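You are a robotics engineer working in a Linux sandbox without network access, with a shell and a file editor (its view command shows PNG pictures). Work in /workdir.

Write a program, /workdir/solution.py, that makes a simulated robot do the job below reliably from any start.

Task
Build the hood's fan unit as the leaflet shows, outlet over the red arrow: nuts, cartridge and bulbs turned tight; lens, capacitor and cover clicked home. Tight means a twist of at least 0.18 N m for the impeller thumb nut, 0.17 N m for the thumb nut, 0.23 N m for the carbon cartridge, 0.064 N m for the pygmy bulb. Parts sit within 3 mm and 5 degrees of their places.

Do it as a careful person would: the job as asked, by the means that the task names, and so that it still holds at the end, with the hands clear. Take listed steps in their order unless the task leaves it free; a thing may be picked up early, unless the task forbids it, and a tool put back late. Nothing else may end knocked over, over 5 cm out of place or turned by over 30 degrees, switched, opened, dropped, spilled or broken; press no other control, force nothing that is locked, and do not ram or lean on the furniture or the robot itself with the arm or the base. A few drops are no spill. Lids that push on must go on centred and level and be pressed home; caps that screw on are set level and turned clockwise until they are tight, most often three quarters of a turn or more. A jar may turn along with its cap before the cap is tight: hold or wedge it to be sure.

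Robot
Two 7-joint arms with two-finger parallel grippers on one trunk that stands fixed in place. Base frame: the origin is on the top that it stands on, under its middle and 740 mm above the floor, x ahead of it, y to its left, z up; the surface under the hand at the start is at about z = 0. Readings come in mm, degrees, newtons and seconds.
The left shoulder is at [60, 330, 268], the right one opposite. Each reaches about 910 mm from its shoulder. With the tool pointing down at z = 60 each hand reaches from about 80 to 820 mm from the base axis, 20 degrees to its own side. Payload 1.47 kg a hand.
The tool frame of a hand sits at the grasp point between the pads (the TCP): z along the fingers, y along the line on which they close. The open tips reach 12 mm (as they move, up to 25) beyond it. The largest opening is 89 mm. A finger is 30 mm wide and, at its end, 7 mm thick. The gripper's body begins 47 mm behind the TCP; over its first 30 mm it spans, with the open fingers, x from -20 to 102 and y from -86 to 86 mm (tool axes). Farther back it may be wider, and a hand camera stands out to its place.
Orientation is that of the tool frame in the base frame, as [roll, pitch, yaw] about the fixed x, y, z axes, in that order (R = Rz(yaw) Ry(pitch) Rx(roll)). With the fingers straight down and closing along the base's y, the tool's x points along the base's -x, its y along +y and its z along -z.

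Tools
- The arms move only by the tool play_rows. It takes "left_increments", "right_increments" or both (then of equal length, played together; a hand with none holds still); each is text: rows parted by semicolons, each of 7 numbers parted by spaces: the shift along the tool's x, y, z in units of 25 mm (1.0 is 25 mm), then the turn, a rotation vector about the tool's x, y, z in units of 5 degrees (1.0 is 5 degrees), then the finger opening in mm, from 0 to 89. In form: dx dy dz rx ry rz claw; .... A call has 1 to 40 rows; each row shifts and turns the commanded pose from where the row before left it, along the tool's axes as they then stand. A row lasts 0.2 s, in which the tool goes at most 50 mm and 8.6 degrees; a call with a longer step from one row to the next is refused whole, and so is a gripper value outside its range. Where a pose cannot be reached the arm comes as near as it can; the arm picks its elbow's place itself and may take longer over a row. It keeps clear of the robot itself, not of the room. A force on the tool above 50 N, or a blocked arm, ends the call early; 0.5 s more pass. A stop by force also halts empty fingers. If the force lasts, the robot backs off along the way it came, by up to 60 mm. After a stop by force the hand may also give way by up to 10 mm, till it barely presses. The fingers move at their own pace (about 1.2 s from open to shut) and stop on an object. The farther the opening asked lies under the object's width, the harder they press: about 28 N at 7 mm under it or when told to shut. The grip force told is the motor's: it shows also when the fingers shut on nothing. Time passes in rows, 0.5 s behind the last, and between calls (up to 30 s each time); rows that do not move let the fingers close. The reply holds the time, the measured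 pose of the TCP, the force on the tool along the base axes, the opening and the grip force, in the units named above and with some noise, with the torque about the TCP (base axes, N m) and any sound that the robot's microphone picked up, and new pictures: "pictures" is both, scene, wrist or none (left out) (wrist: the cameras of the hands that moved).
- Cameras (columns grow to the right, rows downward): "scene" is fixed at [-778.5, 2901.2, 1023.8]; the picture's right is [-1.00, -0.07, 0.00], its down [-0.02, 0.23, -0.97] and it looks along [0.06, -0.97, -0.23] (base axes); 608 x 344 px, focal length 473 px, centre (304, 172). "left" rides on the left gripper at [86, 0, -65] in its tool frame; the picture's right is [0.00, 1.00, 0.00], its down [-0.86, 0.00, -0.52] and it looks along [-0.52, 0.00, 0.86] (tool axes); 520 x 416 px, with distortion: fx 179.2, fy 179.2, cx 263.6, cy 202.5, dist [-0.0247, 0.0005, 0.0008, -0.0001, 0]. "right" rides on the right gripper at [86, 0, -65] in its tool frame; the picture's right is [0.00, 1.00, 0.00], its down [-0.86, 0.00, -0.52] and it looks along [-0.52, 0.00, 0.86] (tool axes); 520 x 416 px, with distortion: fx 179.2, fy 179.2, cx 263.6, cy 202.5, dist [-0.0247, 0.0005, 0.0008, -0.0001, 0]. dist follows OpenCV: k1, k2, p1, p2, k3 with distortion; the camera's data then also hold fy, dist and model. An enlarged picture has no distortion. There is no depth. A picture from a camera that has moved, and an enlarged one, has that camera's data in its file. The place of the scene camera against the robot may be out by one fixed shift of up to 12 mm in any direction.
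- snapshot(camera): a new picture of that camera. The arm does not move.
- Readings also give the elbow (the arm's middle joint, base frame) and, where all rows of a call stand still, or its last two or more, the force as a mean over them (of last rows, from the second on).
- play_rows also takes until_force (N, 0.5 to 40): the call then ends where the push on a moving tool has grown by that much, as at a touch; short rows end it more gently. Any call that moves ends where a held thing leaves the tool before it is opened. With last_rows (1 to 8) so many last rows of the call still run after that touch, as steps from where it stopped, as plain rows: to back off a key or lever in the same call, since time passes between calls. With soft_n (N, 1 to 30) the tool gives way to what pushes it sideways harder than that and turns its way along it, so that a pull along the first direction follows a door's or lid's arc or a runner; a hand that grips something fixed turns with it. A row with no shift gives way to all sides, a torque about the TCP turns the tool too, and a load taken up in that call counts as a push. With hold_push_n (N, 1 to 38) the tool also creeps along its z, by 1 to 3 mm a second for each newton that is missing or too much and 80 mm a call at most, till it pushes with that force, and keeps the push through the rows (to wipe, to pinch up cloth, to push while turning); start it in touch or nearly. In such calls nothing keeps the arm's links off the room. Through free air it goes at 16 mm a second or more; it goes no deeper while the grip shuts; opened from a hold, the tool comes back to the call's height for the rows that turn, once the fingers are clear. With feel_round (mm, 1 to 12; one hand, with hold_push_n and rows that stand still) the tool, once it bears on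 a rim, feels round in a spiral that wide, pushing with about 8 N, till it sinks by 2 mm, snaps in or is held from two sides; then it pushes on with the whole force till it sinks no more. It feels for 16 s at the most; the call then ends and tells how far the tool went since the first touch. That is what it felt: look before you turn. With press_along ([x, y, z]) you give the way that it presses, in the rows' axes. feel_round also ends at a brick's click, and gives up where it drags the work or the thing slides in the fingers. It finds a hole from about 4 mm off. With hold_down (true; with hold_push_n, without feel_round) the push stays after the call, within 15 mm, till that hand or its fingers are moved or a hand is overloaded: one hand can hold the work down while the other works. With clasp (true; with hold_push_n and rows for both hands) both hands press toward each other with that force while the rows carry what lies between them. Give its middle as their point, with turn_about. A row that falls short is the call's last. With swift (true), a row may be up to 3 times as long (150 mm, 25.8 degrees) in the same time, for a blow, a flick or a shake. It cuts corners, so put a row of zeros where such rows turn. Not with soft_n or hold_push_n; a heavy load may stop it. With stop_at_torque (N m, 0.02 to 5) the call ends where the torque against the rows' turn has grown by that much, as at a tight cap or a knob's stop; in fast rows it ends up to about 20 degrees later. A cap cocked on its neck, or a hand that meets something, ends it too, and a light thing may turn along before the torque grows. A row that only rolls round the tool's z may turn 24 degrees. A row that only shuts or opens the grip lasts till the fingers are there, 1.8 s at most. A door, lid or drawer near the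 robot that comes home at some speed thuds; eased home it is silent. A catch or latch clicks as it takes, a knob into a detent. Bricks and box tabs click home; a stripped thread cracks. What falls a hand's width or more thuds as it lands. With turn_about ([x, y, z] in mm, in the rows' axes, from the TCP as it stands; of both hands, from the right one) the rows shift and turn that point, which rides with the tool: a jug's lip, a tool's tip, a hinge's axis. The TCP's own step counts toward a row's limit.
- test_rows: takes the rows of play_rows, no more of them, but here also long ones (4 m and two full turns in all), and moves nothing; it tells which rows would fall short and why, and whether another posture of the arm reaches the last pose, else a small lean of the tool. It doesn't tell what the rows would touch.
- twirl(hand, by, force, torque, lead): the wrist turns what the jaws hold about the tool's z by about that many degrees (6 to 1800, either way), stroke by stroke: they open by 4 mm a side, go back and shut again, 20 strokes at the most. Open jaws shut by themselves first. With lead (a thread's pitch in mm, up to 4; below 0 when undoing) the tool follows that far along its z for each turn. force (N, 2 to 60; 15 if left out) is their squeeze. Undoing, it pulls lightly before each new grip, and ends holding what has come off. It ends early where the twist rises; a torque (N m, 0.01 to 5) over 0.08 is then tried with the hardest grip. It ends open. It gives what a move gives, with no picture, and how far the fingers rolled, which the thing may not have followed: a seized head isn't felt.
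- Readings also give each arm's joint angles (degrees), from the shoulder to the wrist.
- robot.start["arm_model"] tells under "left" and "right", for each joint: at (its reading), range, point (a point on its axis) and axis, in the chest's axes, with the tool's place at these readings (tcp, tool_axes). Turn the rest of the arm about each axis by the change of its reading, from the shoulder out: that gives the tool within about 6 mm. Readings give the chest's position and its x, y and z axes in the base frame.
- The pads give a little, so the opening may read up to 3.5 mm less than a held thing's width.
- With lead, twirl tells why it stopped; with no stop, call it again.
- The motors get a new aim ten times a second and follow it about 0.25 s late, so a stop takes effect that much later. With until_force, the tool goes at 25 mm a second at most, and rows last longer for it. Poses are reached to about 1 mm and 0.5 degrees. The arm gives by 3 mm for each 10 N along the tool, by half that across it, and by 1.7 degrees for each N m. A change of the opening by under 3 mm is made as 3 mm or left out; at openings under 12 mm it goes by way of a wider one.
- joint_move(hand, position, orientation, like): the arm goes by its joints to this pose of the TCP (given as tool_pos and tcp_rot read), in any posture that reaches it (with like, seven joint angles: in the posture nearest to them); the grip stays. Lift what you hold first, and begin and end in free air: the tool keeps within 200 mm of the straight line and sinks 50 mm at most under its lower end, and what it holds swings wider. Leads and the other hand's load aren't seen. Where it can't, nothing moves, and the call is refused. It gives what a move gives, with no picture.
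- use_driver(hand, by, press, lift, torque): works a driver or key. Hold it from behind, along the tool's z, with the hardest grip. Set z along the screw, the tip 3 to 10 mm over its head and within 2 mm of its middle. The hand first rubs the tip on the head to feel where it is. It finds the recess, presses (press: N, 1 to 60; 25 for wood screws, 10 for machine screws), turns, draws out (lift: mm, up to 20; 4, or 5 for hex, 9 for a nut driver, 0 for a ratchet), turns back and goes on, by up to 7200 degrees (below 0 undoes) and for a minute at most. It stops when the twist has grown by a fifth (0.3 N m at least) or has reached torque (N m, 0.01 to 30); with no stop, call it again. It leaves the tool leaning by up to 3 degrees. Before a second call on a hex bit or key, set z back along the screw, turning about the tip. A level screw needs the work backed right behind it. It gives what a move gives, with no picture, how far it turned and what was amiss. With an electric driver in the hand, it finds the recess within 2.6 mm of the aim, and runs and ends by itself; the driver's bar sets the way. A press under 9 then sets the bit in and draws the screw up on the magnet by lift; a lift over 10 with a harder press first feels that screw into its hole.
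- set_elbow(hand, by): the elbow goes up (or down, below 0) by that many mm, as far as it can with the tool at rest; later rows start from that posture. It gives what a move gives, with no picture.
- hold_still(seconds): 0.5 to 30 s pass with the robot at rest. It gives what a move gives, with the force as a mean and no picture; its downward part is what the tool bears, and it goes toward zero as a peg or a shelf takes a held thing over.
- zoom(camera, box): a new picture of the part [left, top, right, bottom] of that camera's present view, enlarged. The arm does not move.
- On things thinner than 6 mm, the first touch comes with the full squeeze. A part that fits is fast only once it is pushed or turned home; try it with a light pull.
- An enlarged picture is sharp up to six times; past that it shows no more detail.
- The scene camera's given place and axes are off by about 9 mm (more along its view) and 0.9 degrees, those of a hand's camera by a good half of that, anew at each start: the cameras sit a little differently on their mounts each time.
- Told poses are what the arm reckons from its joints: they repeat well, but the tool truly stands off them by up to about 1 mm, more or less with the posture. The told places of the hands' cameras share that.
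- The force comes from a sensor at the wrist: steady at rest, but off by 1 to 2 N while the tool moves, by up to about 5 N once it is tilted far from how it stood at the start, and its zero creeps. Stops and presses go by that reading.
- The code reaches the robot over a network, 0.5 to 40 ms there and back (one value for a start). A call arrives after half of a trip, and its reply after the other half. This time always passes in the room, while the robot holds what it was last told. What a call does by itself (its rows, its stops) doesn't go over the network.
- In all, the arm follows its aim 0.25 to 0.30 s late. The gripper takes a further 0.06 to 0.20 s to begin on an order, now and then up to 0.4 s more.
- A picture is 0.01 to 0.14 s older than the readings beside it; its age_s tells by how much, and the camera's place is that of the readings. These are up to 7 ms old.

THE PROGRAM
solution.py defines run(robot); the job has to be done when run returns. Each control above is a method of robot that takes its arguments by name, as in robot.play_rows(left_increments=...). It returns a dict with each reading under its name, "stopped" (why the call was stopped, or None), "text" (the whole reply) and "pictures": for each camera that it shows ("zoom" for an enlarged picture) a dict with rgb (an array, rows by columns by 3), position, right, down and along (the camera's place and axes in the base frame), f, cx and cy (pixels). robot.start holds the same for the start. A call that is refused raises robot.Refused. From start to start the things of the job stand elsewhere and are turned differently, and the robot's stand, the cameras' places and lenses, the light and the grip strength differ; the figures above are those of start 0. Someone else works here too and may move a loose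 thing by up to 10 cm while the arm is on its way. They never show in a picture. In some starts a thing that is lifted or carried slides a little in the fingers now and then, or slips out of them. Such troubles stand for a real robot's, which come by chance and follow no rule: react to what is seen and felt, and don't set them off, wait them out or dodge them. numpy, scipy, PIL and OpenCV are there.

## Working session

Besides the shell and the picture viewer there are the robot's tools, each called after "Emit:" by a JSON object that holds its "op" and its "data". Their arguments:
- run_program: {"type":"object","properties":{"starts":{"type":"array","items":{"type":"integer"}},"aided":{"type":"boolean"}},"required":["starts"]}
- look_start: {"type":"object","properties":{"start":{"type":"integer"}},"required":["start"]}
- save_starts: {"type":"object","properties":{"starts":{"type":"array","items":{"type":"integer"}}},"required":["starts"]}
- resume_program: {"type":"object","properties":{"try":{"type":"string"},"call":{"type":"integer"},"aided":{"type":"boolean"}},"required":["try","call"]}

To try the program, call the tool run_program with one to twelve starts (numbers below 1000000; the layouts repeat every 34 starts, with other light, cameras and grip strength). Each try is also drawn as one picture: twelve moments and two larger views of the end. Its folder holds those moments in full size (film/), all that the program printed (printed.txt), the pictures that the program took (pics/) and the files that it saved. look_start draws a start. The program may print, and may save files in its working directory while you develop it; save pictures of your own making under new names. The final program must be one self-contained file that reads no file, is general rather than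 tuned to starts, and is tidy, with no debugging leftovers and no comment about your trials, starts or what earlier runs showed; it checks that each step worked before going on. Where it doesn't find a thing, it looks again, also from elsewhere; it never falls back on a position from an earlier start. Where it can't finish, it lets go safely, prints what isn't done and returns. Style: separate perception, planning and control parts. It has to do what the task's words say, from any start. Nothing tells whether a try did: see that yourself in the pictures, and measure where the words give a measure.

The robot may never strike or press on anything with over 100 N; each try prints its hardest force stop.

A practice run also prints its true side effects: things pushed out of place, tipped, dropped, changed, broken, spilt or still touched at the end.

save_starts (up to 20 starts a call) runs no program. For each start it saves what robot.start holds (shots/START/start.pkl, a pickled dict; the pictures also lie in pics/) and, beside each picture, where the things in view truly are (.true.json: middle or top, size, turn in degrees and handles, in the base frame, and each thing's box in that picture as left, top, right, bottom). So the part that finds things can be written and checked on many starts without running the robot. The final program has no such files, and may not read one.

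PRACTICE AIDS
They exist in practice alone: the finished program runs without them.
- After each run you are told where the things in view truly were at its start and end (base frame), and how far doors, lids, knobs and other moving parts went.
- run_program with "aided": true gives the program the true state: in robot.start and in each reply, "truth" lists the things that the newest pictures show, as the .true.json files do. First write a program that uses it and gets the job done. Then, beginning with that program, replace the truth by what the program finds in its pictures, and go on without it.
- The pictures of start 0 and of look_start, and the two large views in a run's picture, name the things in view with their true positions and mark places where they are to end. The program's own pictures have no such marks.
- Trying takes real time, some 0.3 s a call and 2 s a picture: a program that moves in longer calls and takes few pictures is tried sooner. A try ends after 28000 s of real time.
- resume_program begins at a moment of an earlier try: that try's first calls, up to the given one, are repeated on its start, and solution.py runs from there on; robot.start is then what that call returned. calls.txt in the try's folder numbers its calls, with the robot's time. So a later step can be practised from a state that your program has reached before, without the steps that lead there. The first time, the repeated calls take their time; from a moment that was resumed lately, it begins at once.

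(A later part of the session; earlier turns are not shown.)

```bash
cd /workdir && sed -n 200,663p src/h_job.py
```

```text
    hold: Hold          # how and where it was taken
    held: np.ndarray    # the part in the tool frame

    def follow(self):
        self.thing.frame = self.arm.tool @ self.held

    def tool_for(self, frame):
        return frame @ inverse(self.held)

    def check(self):
        if not self.arm.holding():
            raise Trouble(f"the {self.thing.part.name} slipped out")


class Handler:
    """Takes parts up, carries them and puts them where they belong."""

    def __init__(self, pilot):
        self.pilot, self.world, self.planner = pilot, pilot.world, pilot.planner
        self.arm, self.load = None, None
        self.target = None   # the pose at which the hand has its present task

    def reach(self, hand, tool, opening, height):
        """Take an empty hand to a height over a pose."""
        self.arm, self.target = self.pilot.use(hand), tool
        self.arm.grip = opening
        self.pilot.travel(self.arm, shift(z=height) @ tool, onward=[tool])

    def pick(self, thing, hold):
        grasp, part, thing.frame = hold.grasp, thing.part, hold.frame
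        aside = self.planner.standoff(hold.tool)
        self.reach(hold.hand, aside @ hold.tool, grasp.opening, LOOK_HEIGHT)
        tips = apply(hold.tool, [0, 0, finger_reach(grasp.width)])[2]
        arm, hover = self.arm, min(thing.surface()[:, 2].max() - tips + 12, 55)
        for doubt, spreads in ((5, COARSE), (2, CLOSE)):
            if self.world.confirm([arm.look_at(thing.surface(), 2 * doubt + 6)], thing, doubt, spreads) is False:
                self.target = None
                raise Trouble(f"the {part.name} isn't where it was")
            tool = thing.frame @ grasp.frame
            if self.world.room(thing).hand_gap(tool, grasp.opening) < -0.5:
                raise Trouble(f"there is no room round the {part.name}")
            above = shift(z=hover) @ aside @ tool
            if math.dist(above[:3, 3], arm.tool[:3, 3]) > 1.2:
                arm.settle(above)
        arm.lower(tool[2, 3], 6, step=5)
        if arm.tool[2, 3] - tool[2, 3] > 3.5:
            raise Trouble(f"the fingers were stopped above the {part.name}")
        if aside[:2, 3].any():
            arm.go(inverse(aside) @ arm.aim, step=3, until_force=6)
        arm.set_grip(grasp.width - part.squeeze)
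        log("gripped", arm.tool[:3, 3] - tool[:3, 3], arm.width, grasp.width, arm.reading("grasp_force"), arm.reading("ft_force"))
        if not arm.holding() or abs(arm.width - grasp.width) > 3.5:
            arm.set_grip(grasp.opening)
            raise Trouble(f"the fingers missed the {part.name}")
        self.world.confirm([arm.look_at(thing.surface(), 9)], thing, 1.5, (2, 1.5, *FINE))
        hold.frame = thing.frame
        self.load = Load(arm, thing, hold, inverse(arm.tool) @ thing.frame)
        stopped = arm.move(aside @ arm.aim, shift(z=30) @ aside @ arm.aim, step=5, until_force=11)["stopped"]
        self.load.check()
        if stopped:
            arm.go(shift(z=tool[2, 3] - arm.aim[2, 3]) @ arm.aim, step=5)
            self.let_go()
            raise Trouble(f"the {part.name} doesn't come up")

    def carry(self, frame, height):
        """Take the part in the hand to a height over a pose. Returns a picture from which its hold is measured anew."""
        load, arm, thing = self.load, self.arm, self.load.thing
        self.target = load.tool_for(frame)
        self.pilot.travel(arm, shift(z=height) @ self.target, load, [self.target])
        load.check()
        load.follow()
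        picture = arm.look_at(thing.surface(), 14)
        self.world.find_in_hand(picture, thing, arm.tool)
        load.held = inverse(arm.tool) @ thing.frame
        return picture

    def let_go(self):
        self.arm.set_grip(self.load.hold.grasp.opening)
        self.load = None
        self.withdraw()

    def withdraw(self):
        """Raise the hand, after drawing it a little away from an arm's base if that is in its way."""
        aim = self.arm.aim
        away = unit(self.planner.from_base(aim))
        paths = [(shift(*(gap * away)) @ aim, shift(*(gap * away), 60) @ aim) for gap in (0, 3, 12, 30)]
        self.arm.move(*next((path for path in paths if self.arm.reaches(*path)), paths[0]), step=20)

    def set_down(self, frame):
        self.carry(frame, 40)
        tool = self.load.tool_for(frame)
        self.arm.settle(shift(z=9) @ tool)
        self.arm.lower(tool[2, 3] - 5, 3, step=2)
        log("set down", self.arm.tool[2, 3] - tool[2, 3])
        if self.arm.tool[2, 3] - tool[2, 3] > 6:
            raise Trouble(f"something lies where the {self.load.thing.part.name} was to be set down")
        self.load.thing.frame = frame
        self.let_go()

    def slide_plate(self, hold, slide):
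        self.reach(hold.hand, hold.tool, hold.grasp.opening, LOOK_HEIGHT)
        arm, plate = self.arm, self.world.plate
        arm.settle(hold.tool)
        arm.set_grip(hold.grasp.width - PLATE.squeeze)
        for _ in range(2):   # the arm gives under the drag, so it falls short at first
            lag = (slide @ hold.tool - arm.tool)[:2, 3]
            arm.move(shift(*lag, 2) @ arm.aim, step=4, until_force=38, still=2)
            log("slid", (arm.tool - hold.tool)[:3, 3], slide[:2, 3], arm.reading("ft_force"), arm.width)
        arm.move(arm.tool, step=4)
        plate.frame = shift(*(arm.tool - hold.tool)[:2, 3]) @ plate.frame
        arm.set_grip(hold.grasp.opening)
        self.withdraw()

    def insert(self, seat, frame):
        """Put the part in the hand on its seat, spun like `frame`."""
        load, arm, plate = self.load, self.arm, self.world.plate
        spun = inverse(plate.frame) @ frame
        for width in (3, 5, 7):
            close = self.carry(plate.frame @ spun, seat.entry + 12)
            fit = fit_edges([close, arm.look_at(plate.surface(), 0)], self.world.assembly(), plate.frame,
                            [2, 2, 1, 0, 0, 0.8], CLOSE, [load.thing])
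            log("plate", apply(fit.motion, frame[:3, 3]) - frame[:3, 3], rotation_vector(fit.motion), fit.support, fit.points)
            if fit.support < 0.4:
                raise Trouble("the plate isn't where it was")
            plate.frame = fit.motion @ plate.frame
            tool = load.tool_for(plate.frame @ spun)
            arm.settle(shift(z=seat.entry + 4) @ tool)
            for force, feeling_above in ((3, np.inf), (8, seat.entry - 3.5), (8, 0)):
                if arm.tool[2, 3] - tool[2, 3] > feeling_above:
                    arm.feel_round(width)
                    if math.dist(arm.tool[:2, 3], tool[:2, 3]) > ASTRAY:
                        break
                arm.lower(tool[2, 3] - 3, force)
                log("pushed", force, arm.tool[:3, 3] - tool[:3, 3], arm.reading("ft_force"))
                load.check()
                if arm.tool[2, 3] - tool[2, 3] < seat.gap:
                    load.follow()
                    return
            arm.go(shift(z=seat.entry + 12 + tool[2, 3] - arm.aim[2, 3]) @ arm.aim, step=8)
        raise Trouble(f"the {seat.part.name} doesn't go in")

    def press(self, thing, seat):
        """Press on a part with the fingertips, and again harder if it should have clicked and hasn't."""
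        top = thing.part.shape.high[2]
        holds = self.planner.holds(pressing(top), ROUND, self.world.plate.frame @ seat.frame, self.world.room(thing))
        if not holds:
            raise Trouble(f"there is no room to press on the {thing.part.name}")
        hold = min(holds.values(), key=lambda hold: hold.cost + HANDOVER_COST * (hold.hand != self.arm.hand))
        self.reach(hold.hand, hold.tool, hold.grasp.opening, seat.gap + 22)
        self.arm.set_grip(hold.grasp.opening)
        self.arm.settle(shift(z=seat.gap + 10) @ hold.tool)
        for force in (seat.push, 1.3 * seat.push):
            reply = self.arm.lower(hold.tool[2, 3] - 3 - force / 2.2, force, step=2)  # keep
            log("pressed", force, self.arm.tool[:3, 3] - hold.tool[:3, 3], self.arm.reading("ft_force"), bool(reply["stopped"]))
            if self.arm.link.clicked or not seat.clicks:
                break
        self.arm.move(shift(z=25) @ self.arm.aim, step=12)
        self.arm.grip = FULL_OPENING / 2
        self.withdraw()

    def make_safe(self):
        """After a trouble: put down what is held, or forget what has been lost, and draw the hand back."""
        load = self.load
        if load and self.arm.holding():
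            self.withdraw()
            self.set_down(self.planner.resting_place(load.thing.part, load.hold, self.world.room(load.thing)))
        elif self.target is not None:
            if load:
                load.follow()
                self.world.loose.remove(load.thing)
                self.load = None
            self.withdraw()
        self.target = None


class Turning:
    """Turns the part in the hand down its thread, stroke by stroke."""

    def __init__(self, handler, seat, thing):
        self.handler, self.thread, self.thing = handler, seat.thread, thing
        self.grasp, self.goal = seat.part.grasps[0], handler.world.plate.frame @ seat.frame
        self.thing.frame = pose(self.thing.frame[:3, 3]) @ turn(Z, heading(self.thing.frame[:2, 0]))
        turnings = partial(handler.planner.turnings, seat.part, self.goal, handler.world.room(thing))
        sweeps = turnings() or turnings(limit=np.inf)
        if not sweeps:
            raise Trouble(f"there is no room to turn the {seat.part.name}")
        self.sweep = min(sweeps, key=lambda sweep: sweep.cost + HANDOVER_COST * (sweep.hand != self.arm.hand))
        self.zeros = []   # the twist that the wrist reads with nothing to turn
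        log("sweep", self.sweep.hand, self.sweep.first, self.sweep.last, self.sweep.cost)

    @property
    def arm(self):
        return self.handler.arm

    @property
    def roll(self):
        return self.sweep.roll(self.arm.aim)

    def measure(self):
        """See how far the part has gone down."""
        thing = self.thing
        fit = fit_edges([self.arm.look_at(thing.surface(), 12)], [thing], thing.frame, [0.4, 0.4, 3, 0, 0, 0],
                        CLOSE, self.handler.world.things(thing))
        log("measured", fit.support, fit.points)
        if fit.support > 0.33:
            thing.frame = fit.motion @ thing.frame

    def next_grip(self):
        """The pose from which the longest stroke can be made."""
        sweep, symmetry = self.sweep, self.thing.part.symmetry
        ahead = (sweep.roll(self.thing.frame @ self.grasp.frame) - sweep.first) % (360 / len(symmetry))
        tool = pose(self.thing.frame[:3, 3] - self.goal[:3, 3]) @ sweep.tool
        return tool @ turn(Z, sweep.first + (0 if symmetry is ROUND else ahead))

    def grip(self):
        self.zeros.append(self.arm.twist())
        self.arm.set_grip(self.grasp.width - self.thing.part.squeeze)
        if not self.arm.holding():
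            raise Trouble(f"the {self.thing.part.name} isn't on its thread")

    def take_hold(self):
        """Keep the present hold if it serves for turning; else take the part anew, from straight above."""
        handler, sweep = self.handler, self.sweep
        if handler.load:
            if sweep.hand == self.arm.hand and self.arm.aim[2, 2] < -0.99 and sweep.first <= self.roll <= sweep.last:
                handler.load = None
                self.zeros.append(self.arm.twist())
                return
            handler.let_go()
        handler.reach(sweep.hand, self.next_grip(), self.grasp.opening, 45)
        self.measure()
        self.arm.settle(shift(z=35) @ self.next_grip())
        self.arm.lower(self.next_grip()[2, 3], 6, step=5)
        self.grip()

    def wind_back(self):
        self.arm.set_grip(self.grasp.width + SLACK)
        if self.thing.part.symmetry is not ROUND:
            self.arm.go(shift(z=25) @ self.arm.aim)
        self.measure()
        self.arm.roll(self.sweep.roll(self.next_grip()) - self.roll)
        self.arm.go(self.next_grip(), step=5, until_force=7)
        self.grip()
        log("stroke", self.thing.frame[:3, 3] - self.goal[:3, 3], self.arm.width, self.zeros[-1])

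    def is_tight(self, twists):
        """Whether these twists, one for each small step, show the thread's end: by a peak, or by slipping fingers."""
        second, highest = np.sort([0.0, 0.0, *twists])[-2:] - self.thread.twist
        return bool(highest > 0.16 or second > (0.06 if len(twists) < 16 else 0.025))

    def tighten(self):
        """Returns whether the part got tight."""
        thread, twists, snug_from = self.thread, [], None
        self.take_hold()
        try:
            for _ in range(90):
                if self.sweep.last - self.roll < 8:
                    self.wind_back()
                start = self.roll
                if snug_from is None:
                    reply = self.arm.roll(self.sweep.last - start, thread.pitch, thread.pace,
                                          stop_at_torque=thread.snug)
                    snug_from = len(twists) if reply["stopped"] else None
                else:
                    self.arm.roll(thread.step, still=2)
                    twists.append(self.arm.twist() - np.median(self.zeros))
                    if len(twists) >= snug_from + 3 and max(twists[-3:]) < 0.035 + 0.1 * thread.twist:
                        snug_from = None
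                log("turned", self.sweep.roll(self.arm.tool) - start, snug_from is not None, (twists or [0.0])[-1], self.arm.reading("ft_force"))
                self.thing.frame = self.thing.frame @ turn(Z, start - self.roll)
                if self.is_tight(twists):
                    return True
            return False
        finally:
            self.arm.set_grip(self.grasp.width + SLACK)
            self.handler.withdraw()


class Step:
    """One step of the leaflet."""

    def __init__(self, handler, seat):
        self.handler, self.seat = handler, seat
        self.pilot, self.world, self.planner = handler.pilot, handler.world, handler.planner
        self.thing = None        # the part that is being worked on
        self.oriented = []       # things whose ends have been told apart
        self.at_plate = False    # whether a hand has worked at the plate since that was last checked
        self.entered = False     # whether the part is on its guide
        self.tries = 0           # to make it fast, since it was put there
        self.fast = False
        self.troubles = 0

    @property
    def goal(self):
        return self.world.plate.frame @ self.seat.frame

    @property
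    def height(self):
        return self.thing.frame[2, 3] - self.goal[2, 3]

    def sits_within(self, height):
        """Whether the part sits straight over its seat, and less than this above it."""
        frame = self.thing.frame
        return (self.height < height and math.dist(frame[:2, 3], self.goal[:2, 3]) < 4.5
                and angle_between(frame[:3, 2], Z) < 4)

    def candidates(self):
        """The loose parts that fit the seat, the nearest first."""
        things = [thing for thing in self.world.loose if thing.part is self.seat.part]
        return sorted(things, key=lambda thing: math.dist(thing.middle, self.goal[:3, 3]))

    def choose(self):
        """The next pick and place for the nearest part that can be taken."""
        part, things = self.seat.part, self.candidates()
        for self.thing in things:
            if part.ends_alike and self.thing not in self.oriented:
                self.pilot.find_top(self.thing)
                self.oriented.append(self.thing)
            room = self.world.room(self.thing)
            plan = (self.planner.transfer(self.thing, self.goal, self.seat.entry + 15, room)
                    or self.planner.turnover(self.thing, room))
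            if plan:
                return plan
        raise Trouble(f"there is no way to take the {part.name}" if things else f"the {part.name} wasn't found")

    def bring(self):
        """Take a part one move on toward its seat."""
        taking, placing, final = self.choose()
        log("==", self.seat.name, taking.hand, (self.seat.part.grasps + self.seat.part.last_resorts + self.seat.part.turnovers).index(taking.grasp), taking.cost, placing.cost, final)
        self.entered, self.fast, self.tries = False, False, 0
        self.handler.pick(self.thing, taking)
        if final:
            self.at_plate, self.pilot.link.clicked = True, False
            self.handler.insert(self.seat, placing.frame)
            self.entered = True
        else:
            self.handler.set_down(placing.frame)
            if taking.grasp in self.seat.part.turnovers:
                self.world.loose.remove(self.thing)
                self.pilot.look_round(self.thing.middle, self.seat.part, fallen=True)

    def fasten(self):
        """Turn or press the part home, as far as it needs that."""
        seat, link = self.seat, self.pilot.link
        self.at_plate, self.tries = True, self.tries + 1
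        if seat.thread:
            self.fast = Turning(self.handler, seat, self.thing).tighten()
            return
        if self.handler.load:
            self.handler.let_go()
        if seat.push and (self.tries > 1 or (not link.clicked if seat.clicks else self.height > 1.8)):
            self.handler.press(self.thing, seat)
        self.fast = link.clicked or not seat.clicks

    def is_on_guide(self, arms):
        """Whether these arms' cameras see the part on its guide."""
        body = self.seat.part.shape.surface
        guide = np.r_[apply(self.goal, body), apply(self.goal, body) + min(self.seat.entry, 25) * Z]
        pictures = [arm.look_at(guide, 10) for arm in arms]
        seen = bool(pictures) and self.world.find_on_guide(pictures, self.thing, self.seat)
        log("fitted", self.seat.name, self.fast, seen, self.thing.frame[:3, 3] - self.goal[:3, 3])
        return seen

    def is_home(self):
        return self.fast and self.sits_within(SEATED * (1 if self.tries < 2 else 1.7))

    def advance(self):
        """Do what comes next. Returns whether the step is done."""
        most_tries = 2 if self.seat.thread or self.seat.push else 1
        if not self.entered or self.tries >= most_tries or not self.sits_within(self.seat.gap + 1):
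            self.bring()
        if not self.entered:
            return False
        self.fasten()
        if not (self.is_on_guide([self.handler.arm]) and self.is_home()):
            raise Trouble(f"the {self.seat.part.name} isn't home")
        return True

    def recover(self):
        """Find out afresh how things stand. Returns whether the step is done after all."""
        if self.entered and self.handler.load:
            self.handler.let_go()
        self.handler.make_safe()
        if self.at_plate:
            self.pilot.check_plate()
            self.at_plate = False
        if self.entered and self.thing in self.world.loose:
            if self.is_on_guide(self.pilot.close_views(apply(self.goal, self.seat.part.shape.middle), 2)):
                return self.is_home()
            self.world.loose.remove(self.thing)
        self.entered = False
        if self.troubles > 1 and self.thing in self.world.loose:
            self.world.loose.remove(self.thing)
        fallen = self.thing is not None and self.thing not in self.world.loose
        self.pilot.look_round((self.thing or self.world.plate).middle, self.seat.part, fallen)
        for self.thing in self.candidates()[:1]:
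            self.entered = self.sits_within(self.seat.gap + 1)
        return False

    def run(self):
        unsure = False
        for _ in range(4 * PATIENCE):
            try:
                done, unsure = self.recover() if unsure else self.advance(), False
            except Trouble as trouble:
                print(f"{self.seat.name}: {trouble}")
                done, unsure, self.troubles = False, True, self.troubles + 1
                if self.handler.target is not None:
                    self.planner.setbacks.append((self.handler.arm.hand, self.handler.target))
            if not unsure:
                self.handler.target = None
            if done:
                self.world.mount(self.thing, self.seat)
                return
            if self.troubles == PATIENCE:
                break
        raise Trouble(f"the {self.seat.name} couldn't be fitted")


class Job:
    def __init__(self, robot):
        self.pilot = Pilot(robot)
        self.handler = Handler(self.pilot)
        self.world, self.planner = self.pilot.world, self.pilot.planner

    def make_room(self):
        """Draw the plate a little way off if it stands too near an arm's base to be worked on."""
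        plate = self.world.plate
        plan = self.planner.is_cramped(plate.frame) and self.planner.plate_shift(plate, self.world.room(plate))
        if plan:
            try:
                self.handler.slide_plate(*plan)
            except Trouble as trouble:
                print(f"While making room: {trouble}")
                self.handler.make_safe()
            self.pilot.check_plate()

    def fit(self, seat):
        Step(self.handler, seat).run()

    def finish(self):
        """Leave the hands empty and clear of the work."""
        parking_moves = [partial(self.pilot.park, arm) for arm in self.pilot.arms.values()]
        for move in [self.handler.make_safe] * 2 + parking_moves:
            try:
                move()
            except Trouble as trouble:
                print(f"While clearing away: {trouble}")

    def run(self):
        try:
            self.pilot.take_stock()
            self.make_room()
            for seat in STEPS:
                self.fit(seat)
        except Trouble as trouble:
            print(f"Giving up: {trouble}")
        self.finish()
        undone = [seat.name for seat in STEPS if seat not in self.world.mounted]
        print("Not done: " + ", ".join(undone) if undone else "The fan unit is built.")


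def run(robot):
    Job(robot).run()
```

```bash
cd /workdir && cat src/f_control.py src/d_kinematics.py
```

```text
# =============================================================================
# Control: one arm, its gripper and its camera
# =============================================================================

class Trouble(Exception):
    """A step did not go as it should."""


class Link:
    """The robot, with its latest readings."""

    def __init__(self, robot):
        self.robot, self.readings = robot, robot.start
        self.clicked = False   # whether a catch has been heard

    def call(self, tool, **arguments):
        try:
            reply = getattr(self.robot, tool)(**arguments)
        except self.robot.Refused as refusal:
            raise Trouble(f"{tool} was refused: {refusal}") from None
        if "left_tool_pos" in reply:
            self.readings = reply
            sounds = [line for line in reply["text"].splitlines() if "heard" in line]
            self.clicked |= any("snap" in sound or "click" in sound for sound in sounds)
        return reply


ROW_SHIFT, ROW_TURN, MOST_ROWS = 25.0, 5.0, 40


class Arm:
    def __init__(self, link, hand):
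        self.link, self.hand = link, hand
        start = link.readings
        chest = pose(start["chest position"], np.array(start["chest axes"]).T)
        self.kinematics = Kinematics(start["arm_model"][hand], chest)
        lens = start["pictures"][hand]
        self.focal, self.centre = lens["f"], np.array([lens["cx"], lens["cy"]])
        self.size = np.array(np.shape(lens["rgb"])[1::-1])
        self.eye, self.blinds = Eye(), []
        self.aim = self.tool        # the commanded pose
        self.grip = FULL_OPENING    # the commanded opening

    def reading(self, name):
        return np.array(self.link.readings[f"{self.hand}_{name}"], float)

    @property
    def tool(self):
        return pose(self.reading("tool_pos"), Rotation.from_euler("xyz", self.reading("tcp_rot"), True).as_matrix())

    @property
    def joints(self):
        return self.reading("joint angles")

    @property
    def width(self):
        return float(self.reading("width"))

    def rows(self, path, step, turn_step):
        """Rows along a path of poses, each at most `step` mm and `turn_step` degrees long."""
        knots = [self.aim, *path]
        turns = [rotation_vector(inverse(a) @ b) for a, b in zip(knots, knots[1:])]
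        places = np.array([knot[:3, 3] for knot in knots])
        lengths = np.maximum(np.linalg.norm(np.diff(places, axis=0), axis=1) / step,
                             np.linalg.norm(turns, axis=1) / turn_step)
        marks = np.r_[0, np.cumsum(lengths + 1e-6)]
        rows, before = [], self.aim
        for mark in np.linspace(0, marks[-1], int(marks[-1] - 1e-3) + 2)[1:]:
            i = min(np.searchsorted(marks, mark) - 1, len(turns) - 1)
            share = (mark - marks[i]) / (marks[i + 1] - marks[i])
            after = pose(places[i] + share * (places[i + 1] - places[i]),
                         (knots[i] @ twist(np.r_[0, 0, 0, share * turns[i]]))[:3, :3])
            change, before = inverse(before) @ after, after
            rows.append(np.r_[change[:3, 3] / ROW_SHIFT, rotation_vector(change) / ROW_TURN])
        return rows

    def increments(self, rows):
        text = ";".join(" ".join(f"{value:.6f}" for value in (*row, self.grip)) for row in rows)
        return {f"{self.hand}_increments": text}

    def play(self, rows, **options):
        """Play rows; returns the last reply."""
        for first in range(0, len(rows), MOST_ROWS):
            batch = rows[first:first + MOST_ROWS]
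            reply = self.link.call("play_rows", **self.increments(batch), **options)
            for row in batch:
                self.aim = self.aim @ twist(np.r_[row[:3] * ROW_SHIFT, row[3:] * ROW_TURN])
            if reply["stopped"] or "out of reach" in reply["text"] or "hold_push_n" in options:
                self.aim = self.tool
                break
        return reply

    def move(self, *path, step=42.0, turn_step=8.0, still=1, **options):
        return self.play(self.rows(path, step, turn_step) + [np.zeros(6)] * still, **options)

    def go(self, *path, **options):
        """A move through free air, which has to arrive."""
        reply = self.move(*path, **options)
        if not reply["stopped"] and math.dist(self.tool[:3, 3], self.aim[:3, 3]) > 3:
            self.aim = self.tool   # an arm that was held aside has sprung back
            reply = self.move(path[-1], **options)
        if reply["stopped"] or math.dist(self.tool[:3, 3], path[-1][:3, 3]) > 6:
            raise Trouble(f"the {self.hand} arm did not get through: {reply['stopped'] or 'out of reach'}")

    def reaches(self, *path):
        stretch = 1 + len(self.rows(path, 42.0, 8.0)) // MOST_ROWS
        reply = self.link.call("test_rows", **self.increments(self.rows(path, 42.0 * stretch, 8.0 * stretch)))
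        if "short by" in reply["text"]: log("test_rows", reply["text"][reply["text"].find("(row"):][:150])
        return "short by" not in reply["text"]

    def jump(self, tool, like=None):
        """Go by the joints, into the easiest posture or one `like` another. Returns whether there was a way."""
        joints = self.kinematics.postures([tool], like)[0][0]
        angles = Rotation.from_matrix(tool[:3, :3]).as_euler("xyz", degrees=True)
        try:
            reply = self.link.call("joint_move", hand=self.hand, position=tool[:3, 3].tolist(),
                                   orientation=angles.tolist(), like=joints.tolist())
        except Trouble:
            return False
        self.aim = tool
        if reply["stopped"]:
            self.aim = self.tool
            raise Trouble(f"the {self.hand} arm was stopped: {reply['stopped']}")
        return True

    def settle(self, tool):
        """Come to a pose as closely as the arm's steps allow, unless something is felt in the way."""
        self.go(tool, step=5.0, until_force=7)
        for _ in range(2):
            error = tool[:3, 3] - self.tool[:3, 3]
            if np.abs(error[:2]).max() < 0.62 and abs(error[2]) < 0.9:
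                break
            self.go(pose(np.where(np.abs(error) > 0.55, error, 0)) @ self.aim)
        self.aim = tool

        self.grip = float(np.clip(opening, 0, FULL_OPENING))
        return self.play([np.zeros(6)] * 2)

    def holding(self):
        """Whether something keeps the fingers from the opening asked."""
        return self.width > self.grip + 1.5

    def twist(self):
        return self.reading("ft_torque")[2]

    def roll(self, angle, pitch=0.0, pace=23.5, still=0, **options):
        """Turn about the tool's z, following a thread of this pitch."""
        count = int(abs(angle) / pace) + 1
        row = np.r_[0, 0, pitch * angle / 360 / ROW_SHIFT, 0, 0, angle / ROW_TURN] / count
        return self.play([row] * count + [np.zeros(6)] * still, **options)

    def lower(self, height, force, step=2.5):
        """Go straight down to this height, or until the push has grown by `force`."""
        return self.move(shift(z=height - self.tool[2, 3]) @ self.aim, step=step, until_force=force, still=0)

    def feel_round(self, width):
        """Feel for a hole below what the hand holds."""
        down = -self.aim[2, :3]
        return self.play([np.zeros(6)] * 3, hold_push_n=8, feel_round=width, press_along=down.tolist())

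    def picture(self, box):
        reply = self.link.call("zoom", camera=self.hand, box=[float(value) for value in box])
        hand = Thing(Part("hand", hand_shape(round(self.width))[1]), self.tool)
        return Picture(reply["pictures"]["zoom"], self.eye, [hand, *self.blinds])

    def look_at(self, points, border=10.0):
        """An enlarged picture that takes in these points, and `border` mm around them."""
        local = apply(inverse(self.tool @ CAMERA @ self.eye.mount), points)
        depth = np.maximum(local[:, 2:], 30)
        slant = local[:, :2] / depth
        low = np.maximum(self.centre + self.focal * (slant - border / depth).min(0), 0)
        high = np.minimum(self.centre + self.focal * (slant + border / depth).max(0), self.size)
        half = self.size / 2 * np.clip(((high - low) / self.size).max(), 1 / 6, 1)
        middle = np.clip((low + high) / 2, half, self.size - half)
        return self.picture([*(middle - half), *(middle + half)])

    def tiles(self):
        """Four enlarged pictures of all that the camera sees ahead of the hand."""
        step = 0.32 * self.size
        corners = [np.array([self.centre[0] + i * step[0], j * step[1]]) for i in (-1, 0) for j in (0, 1)]
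        return [self.picture([*corner, *(corner + step)]) for corner in corners]


# =============================================================================
# Planning: postures of an arm
# =============================================================================

def rotations(axis, angles):
    """Rotation matrices about one axis for an array of angles."""
    k = np.cross(np.eye(3), axis)
    a = np.radians(angles)[..., None, None]
    return np.eye(3) + np.sin(a) * k + (1 - np.cos(a)) * (k @ k)


def angle_about(axis, source, target):
    """The angle about `axis` that takes `source` nearest to `target`."""
    across = np.sum(source * target, -1) - (source @ axis) * (target @ axis)
    return np.degrees(np.arctan2(np.cross(source, target) @ axis, across))


def two_turns(first, second, source, target, branch):
    """The angles about two square axes, `second` applied first, that take `source` to `target`."""
    a, b = target @ first, source @ second
    rest = np.sum(source * source, -1) - a ** 2 - b ** 2
    between = (a[..., None] * first + b[..., None] * second
               + (branch * np.sqrt(np.maximum(rest, 0)))[..., None] * np.cross(first, second))
    return angle_about(first, between, target), angle_about(second, source, between), rest > -1e-9


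def rotate(matrices, vectors):
    return (matrices @ np.asarray(vectors)[..., None])[..., 0]


class Kinematics:
    """An arm with a ball shoulder, an elbow and a wrist whose last axis is set off.

    The wrist is only ever bent one way, since the joints have hardly a way into the other postures or out of them.
    """

    def __init__(self, model, chest):
        self.at, self.limits = np.array(model["at"]), np.array(model["range"])
        self.points, self.axes = apply(chest, model["point"]), unit(np.array(model["axis"]) @ chest[:3, :3].T)
        self.tool = chest @ pose(model["tcp"], np.array(model["tool_axes"]).T)
        self.shoulder, self.limits[5, 0] = self.points[1], 0
        self.wrist_turns = np.arange(self.limits[6, 0] + 5, self.limits[6, 1] - 4, 2.5)

    def joint_points(self, joints):
        """A point on each joint's axis, and last the tool's pose."""
        frame, points = pose(), []
        for point, axis, angle in zip(self.points, self.axes, joints - self.at):
            points.append(apply(frame, point))
            frame = frame @ pose(point) @ turn(axis, angle) @ pose(-point)
        return np.array(points), frame @ self.tool

    def links(self, joints):
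        """Points along the middle of the upper arm, with the bulge at its shoulder, and of the forearm."""
        def chain(*knots):
            return np.concatenate([np.linspace(a, b, int(np.linalg.norm(b - a) / 30) + 2)
                                   for a, b in zip(knots, knots[1:])])

        points, tool = self.joint_points(joints)
        bulge = rotations(self.axes[0], joints[0] - self.at[0]) @ self.axes[1] * np.sign(self.axes[0, 2])
        upper = chain(points[1], points[1] + 75 * bulge, (points[1] + points[2]) / 2 + 60 * bulge, points[2], points[1])
        return upper, chain(points[3], points[4], apply(tool, [0, 0, -235]))

    def postures(self, tools, like=None):
        """For each pose of the tool: the easiest joint angles, or those most `like` some, and their cost."""
        a, at, shoulder, elbow, wrist = self.axes, self.at, self.shoulder, self.points[3], self.points[4]
        motion = (np.asarray(tools) @ inverse(self.tool))[:, None, None]
        last = rotations(a[6], at[6] - self.wrist_turns)[:, None]
        hand = motion[..., :3, :3] @ last
        centre = rotate(motion[..., :3, :3], self.points[6] + last @ (wrist - self.points[6])) + motion[..., :3, 3]

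        upper, fore = shoulder - elbow, wrist - elbow
        radii = np.linalg.norm(np.cross([upper, fore], a[3]), axis=1)
        span = np.sum((centre - shoulder) ** 2, -1) - ((fore - upper) @ a[3]) ** 2
        cosine = (radii @ radii - span) / (2 * radii.prod())
        folded = angle_about(a[3], fore, upper)
        bend = folded - np.sign(folded) * np.degrees(np.arccos(np.clip(cosine, -1, 1)))
        forearm = rotations(a[3], bend)

        from_hand = rotate(np.swapaxes(hand, -1, -2), shoulder - centre)
        from_forearm = rotate(np.swapaxes(forearm, -1, -2), upper) - fore
        roll, nod, met = two_turns(a[4], a[5], from_hand, from_forearm, np.array([-1.0, 1.0]))
        upper_arm = hand @ np.swapaxes(forearm @ rotations(a[4], roll) @ rotations(a[5], nod), -1, -2)

        options = []
        for branch in (-1.0, 1.0):
            swing, lift, _ = two_turns(a[0], a[1], a[2], upper_arm @ a[2], branch)
            rest = np.swapaxes(rotations(a[0], swing) @ rotations(a[1], lift), -1, -2) @ upper_arm
            spin = angle_about(a[2], a[3], rest @ a[3])
            changes = np.broadcast_arrays(swing, lift, spin, bend, roll, nod, (self.wrist_turns - at[6])[:, None])
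            options.append(np.stack(changes, -1))
        middle = self.limits.mean(1)
        joints = middle + wrap(np.stack(options, -2) + at - middle)

        margin = np.minimum(joints - self.limits[:, 0], self.limits[:, 1] - joints)
        reached = (met & (np.abs(cosine) < 0.995))[..., None] & (margin > 4).all(-1)
        elbow_lean = np.abs(upper_arm @ a[3])[..., 2:]
        cost = (np.sum(np.maximum(1 - margin / 25, 0) ** 2, -1) * 4 + 6 * elbow_lean ** 2
                + (joints[..., 2] / 120) ** 2 + (joints[..., 4] / 100) ** 2
                + 40 * np.maximum(-cosine - 0.85, 0)[..., None])
        cost = np.where(reached, cost, np.inf).reshape(len(tools), -1)
        joints = joints.reshape(len(tools), -1, 7)
        unlike = 0 if like is None else np.sum(((joints - like) / 30) ** 2, -1)
        best = np.arange(len(tools)), (cost + unlike).argmin(1)
        return joints[best], cost[best]
```

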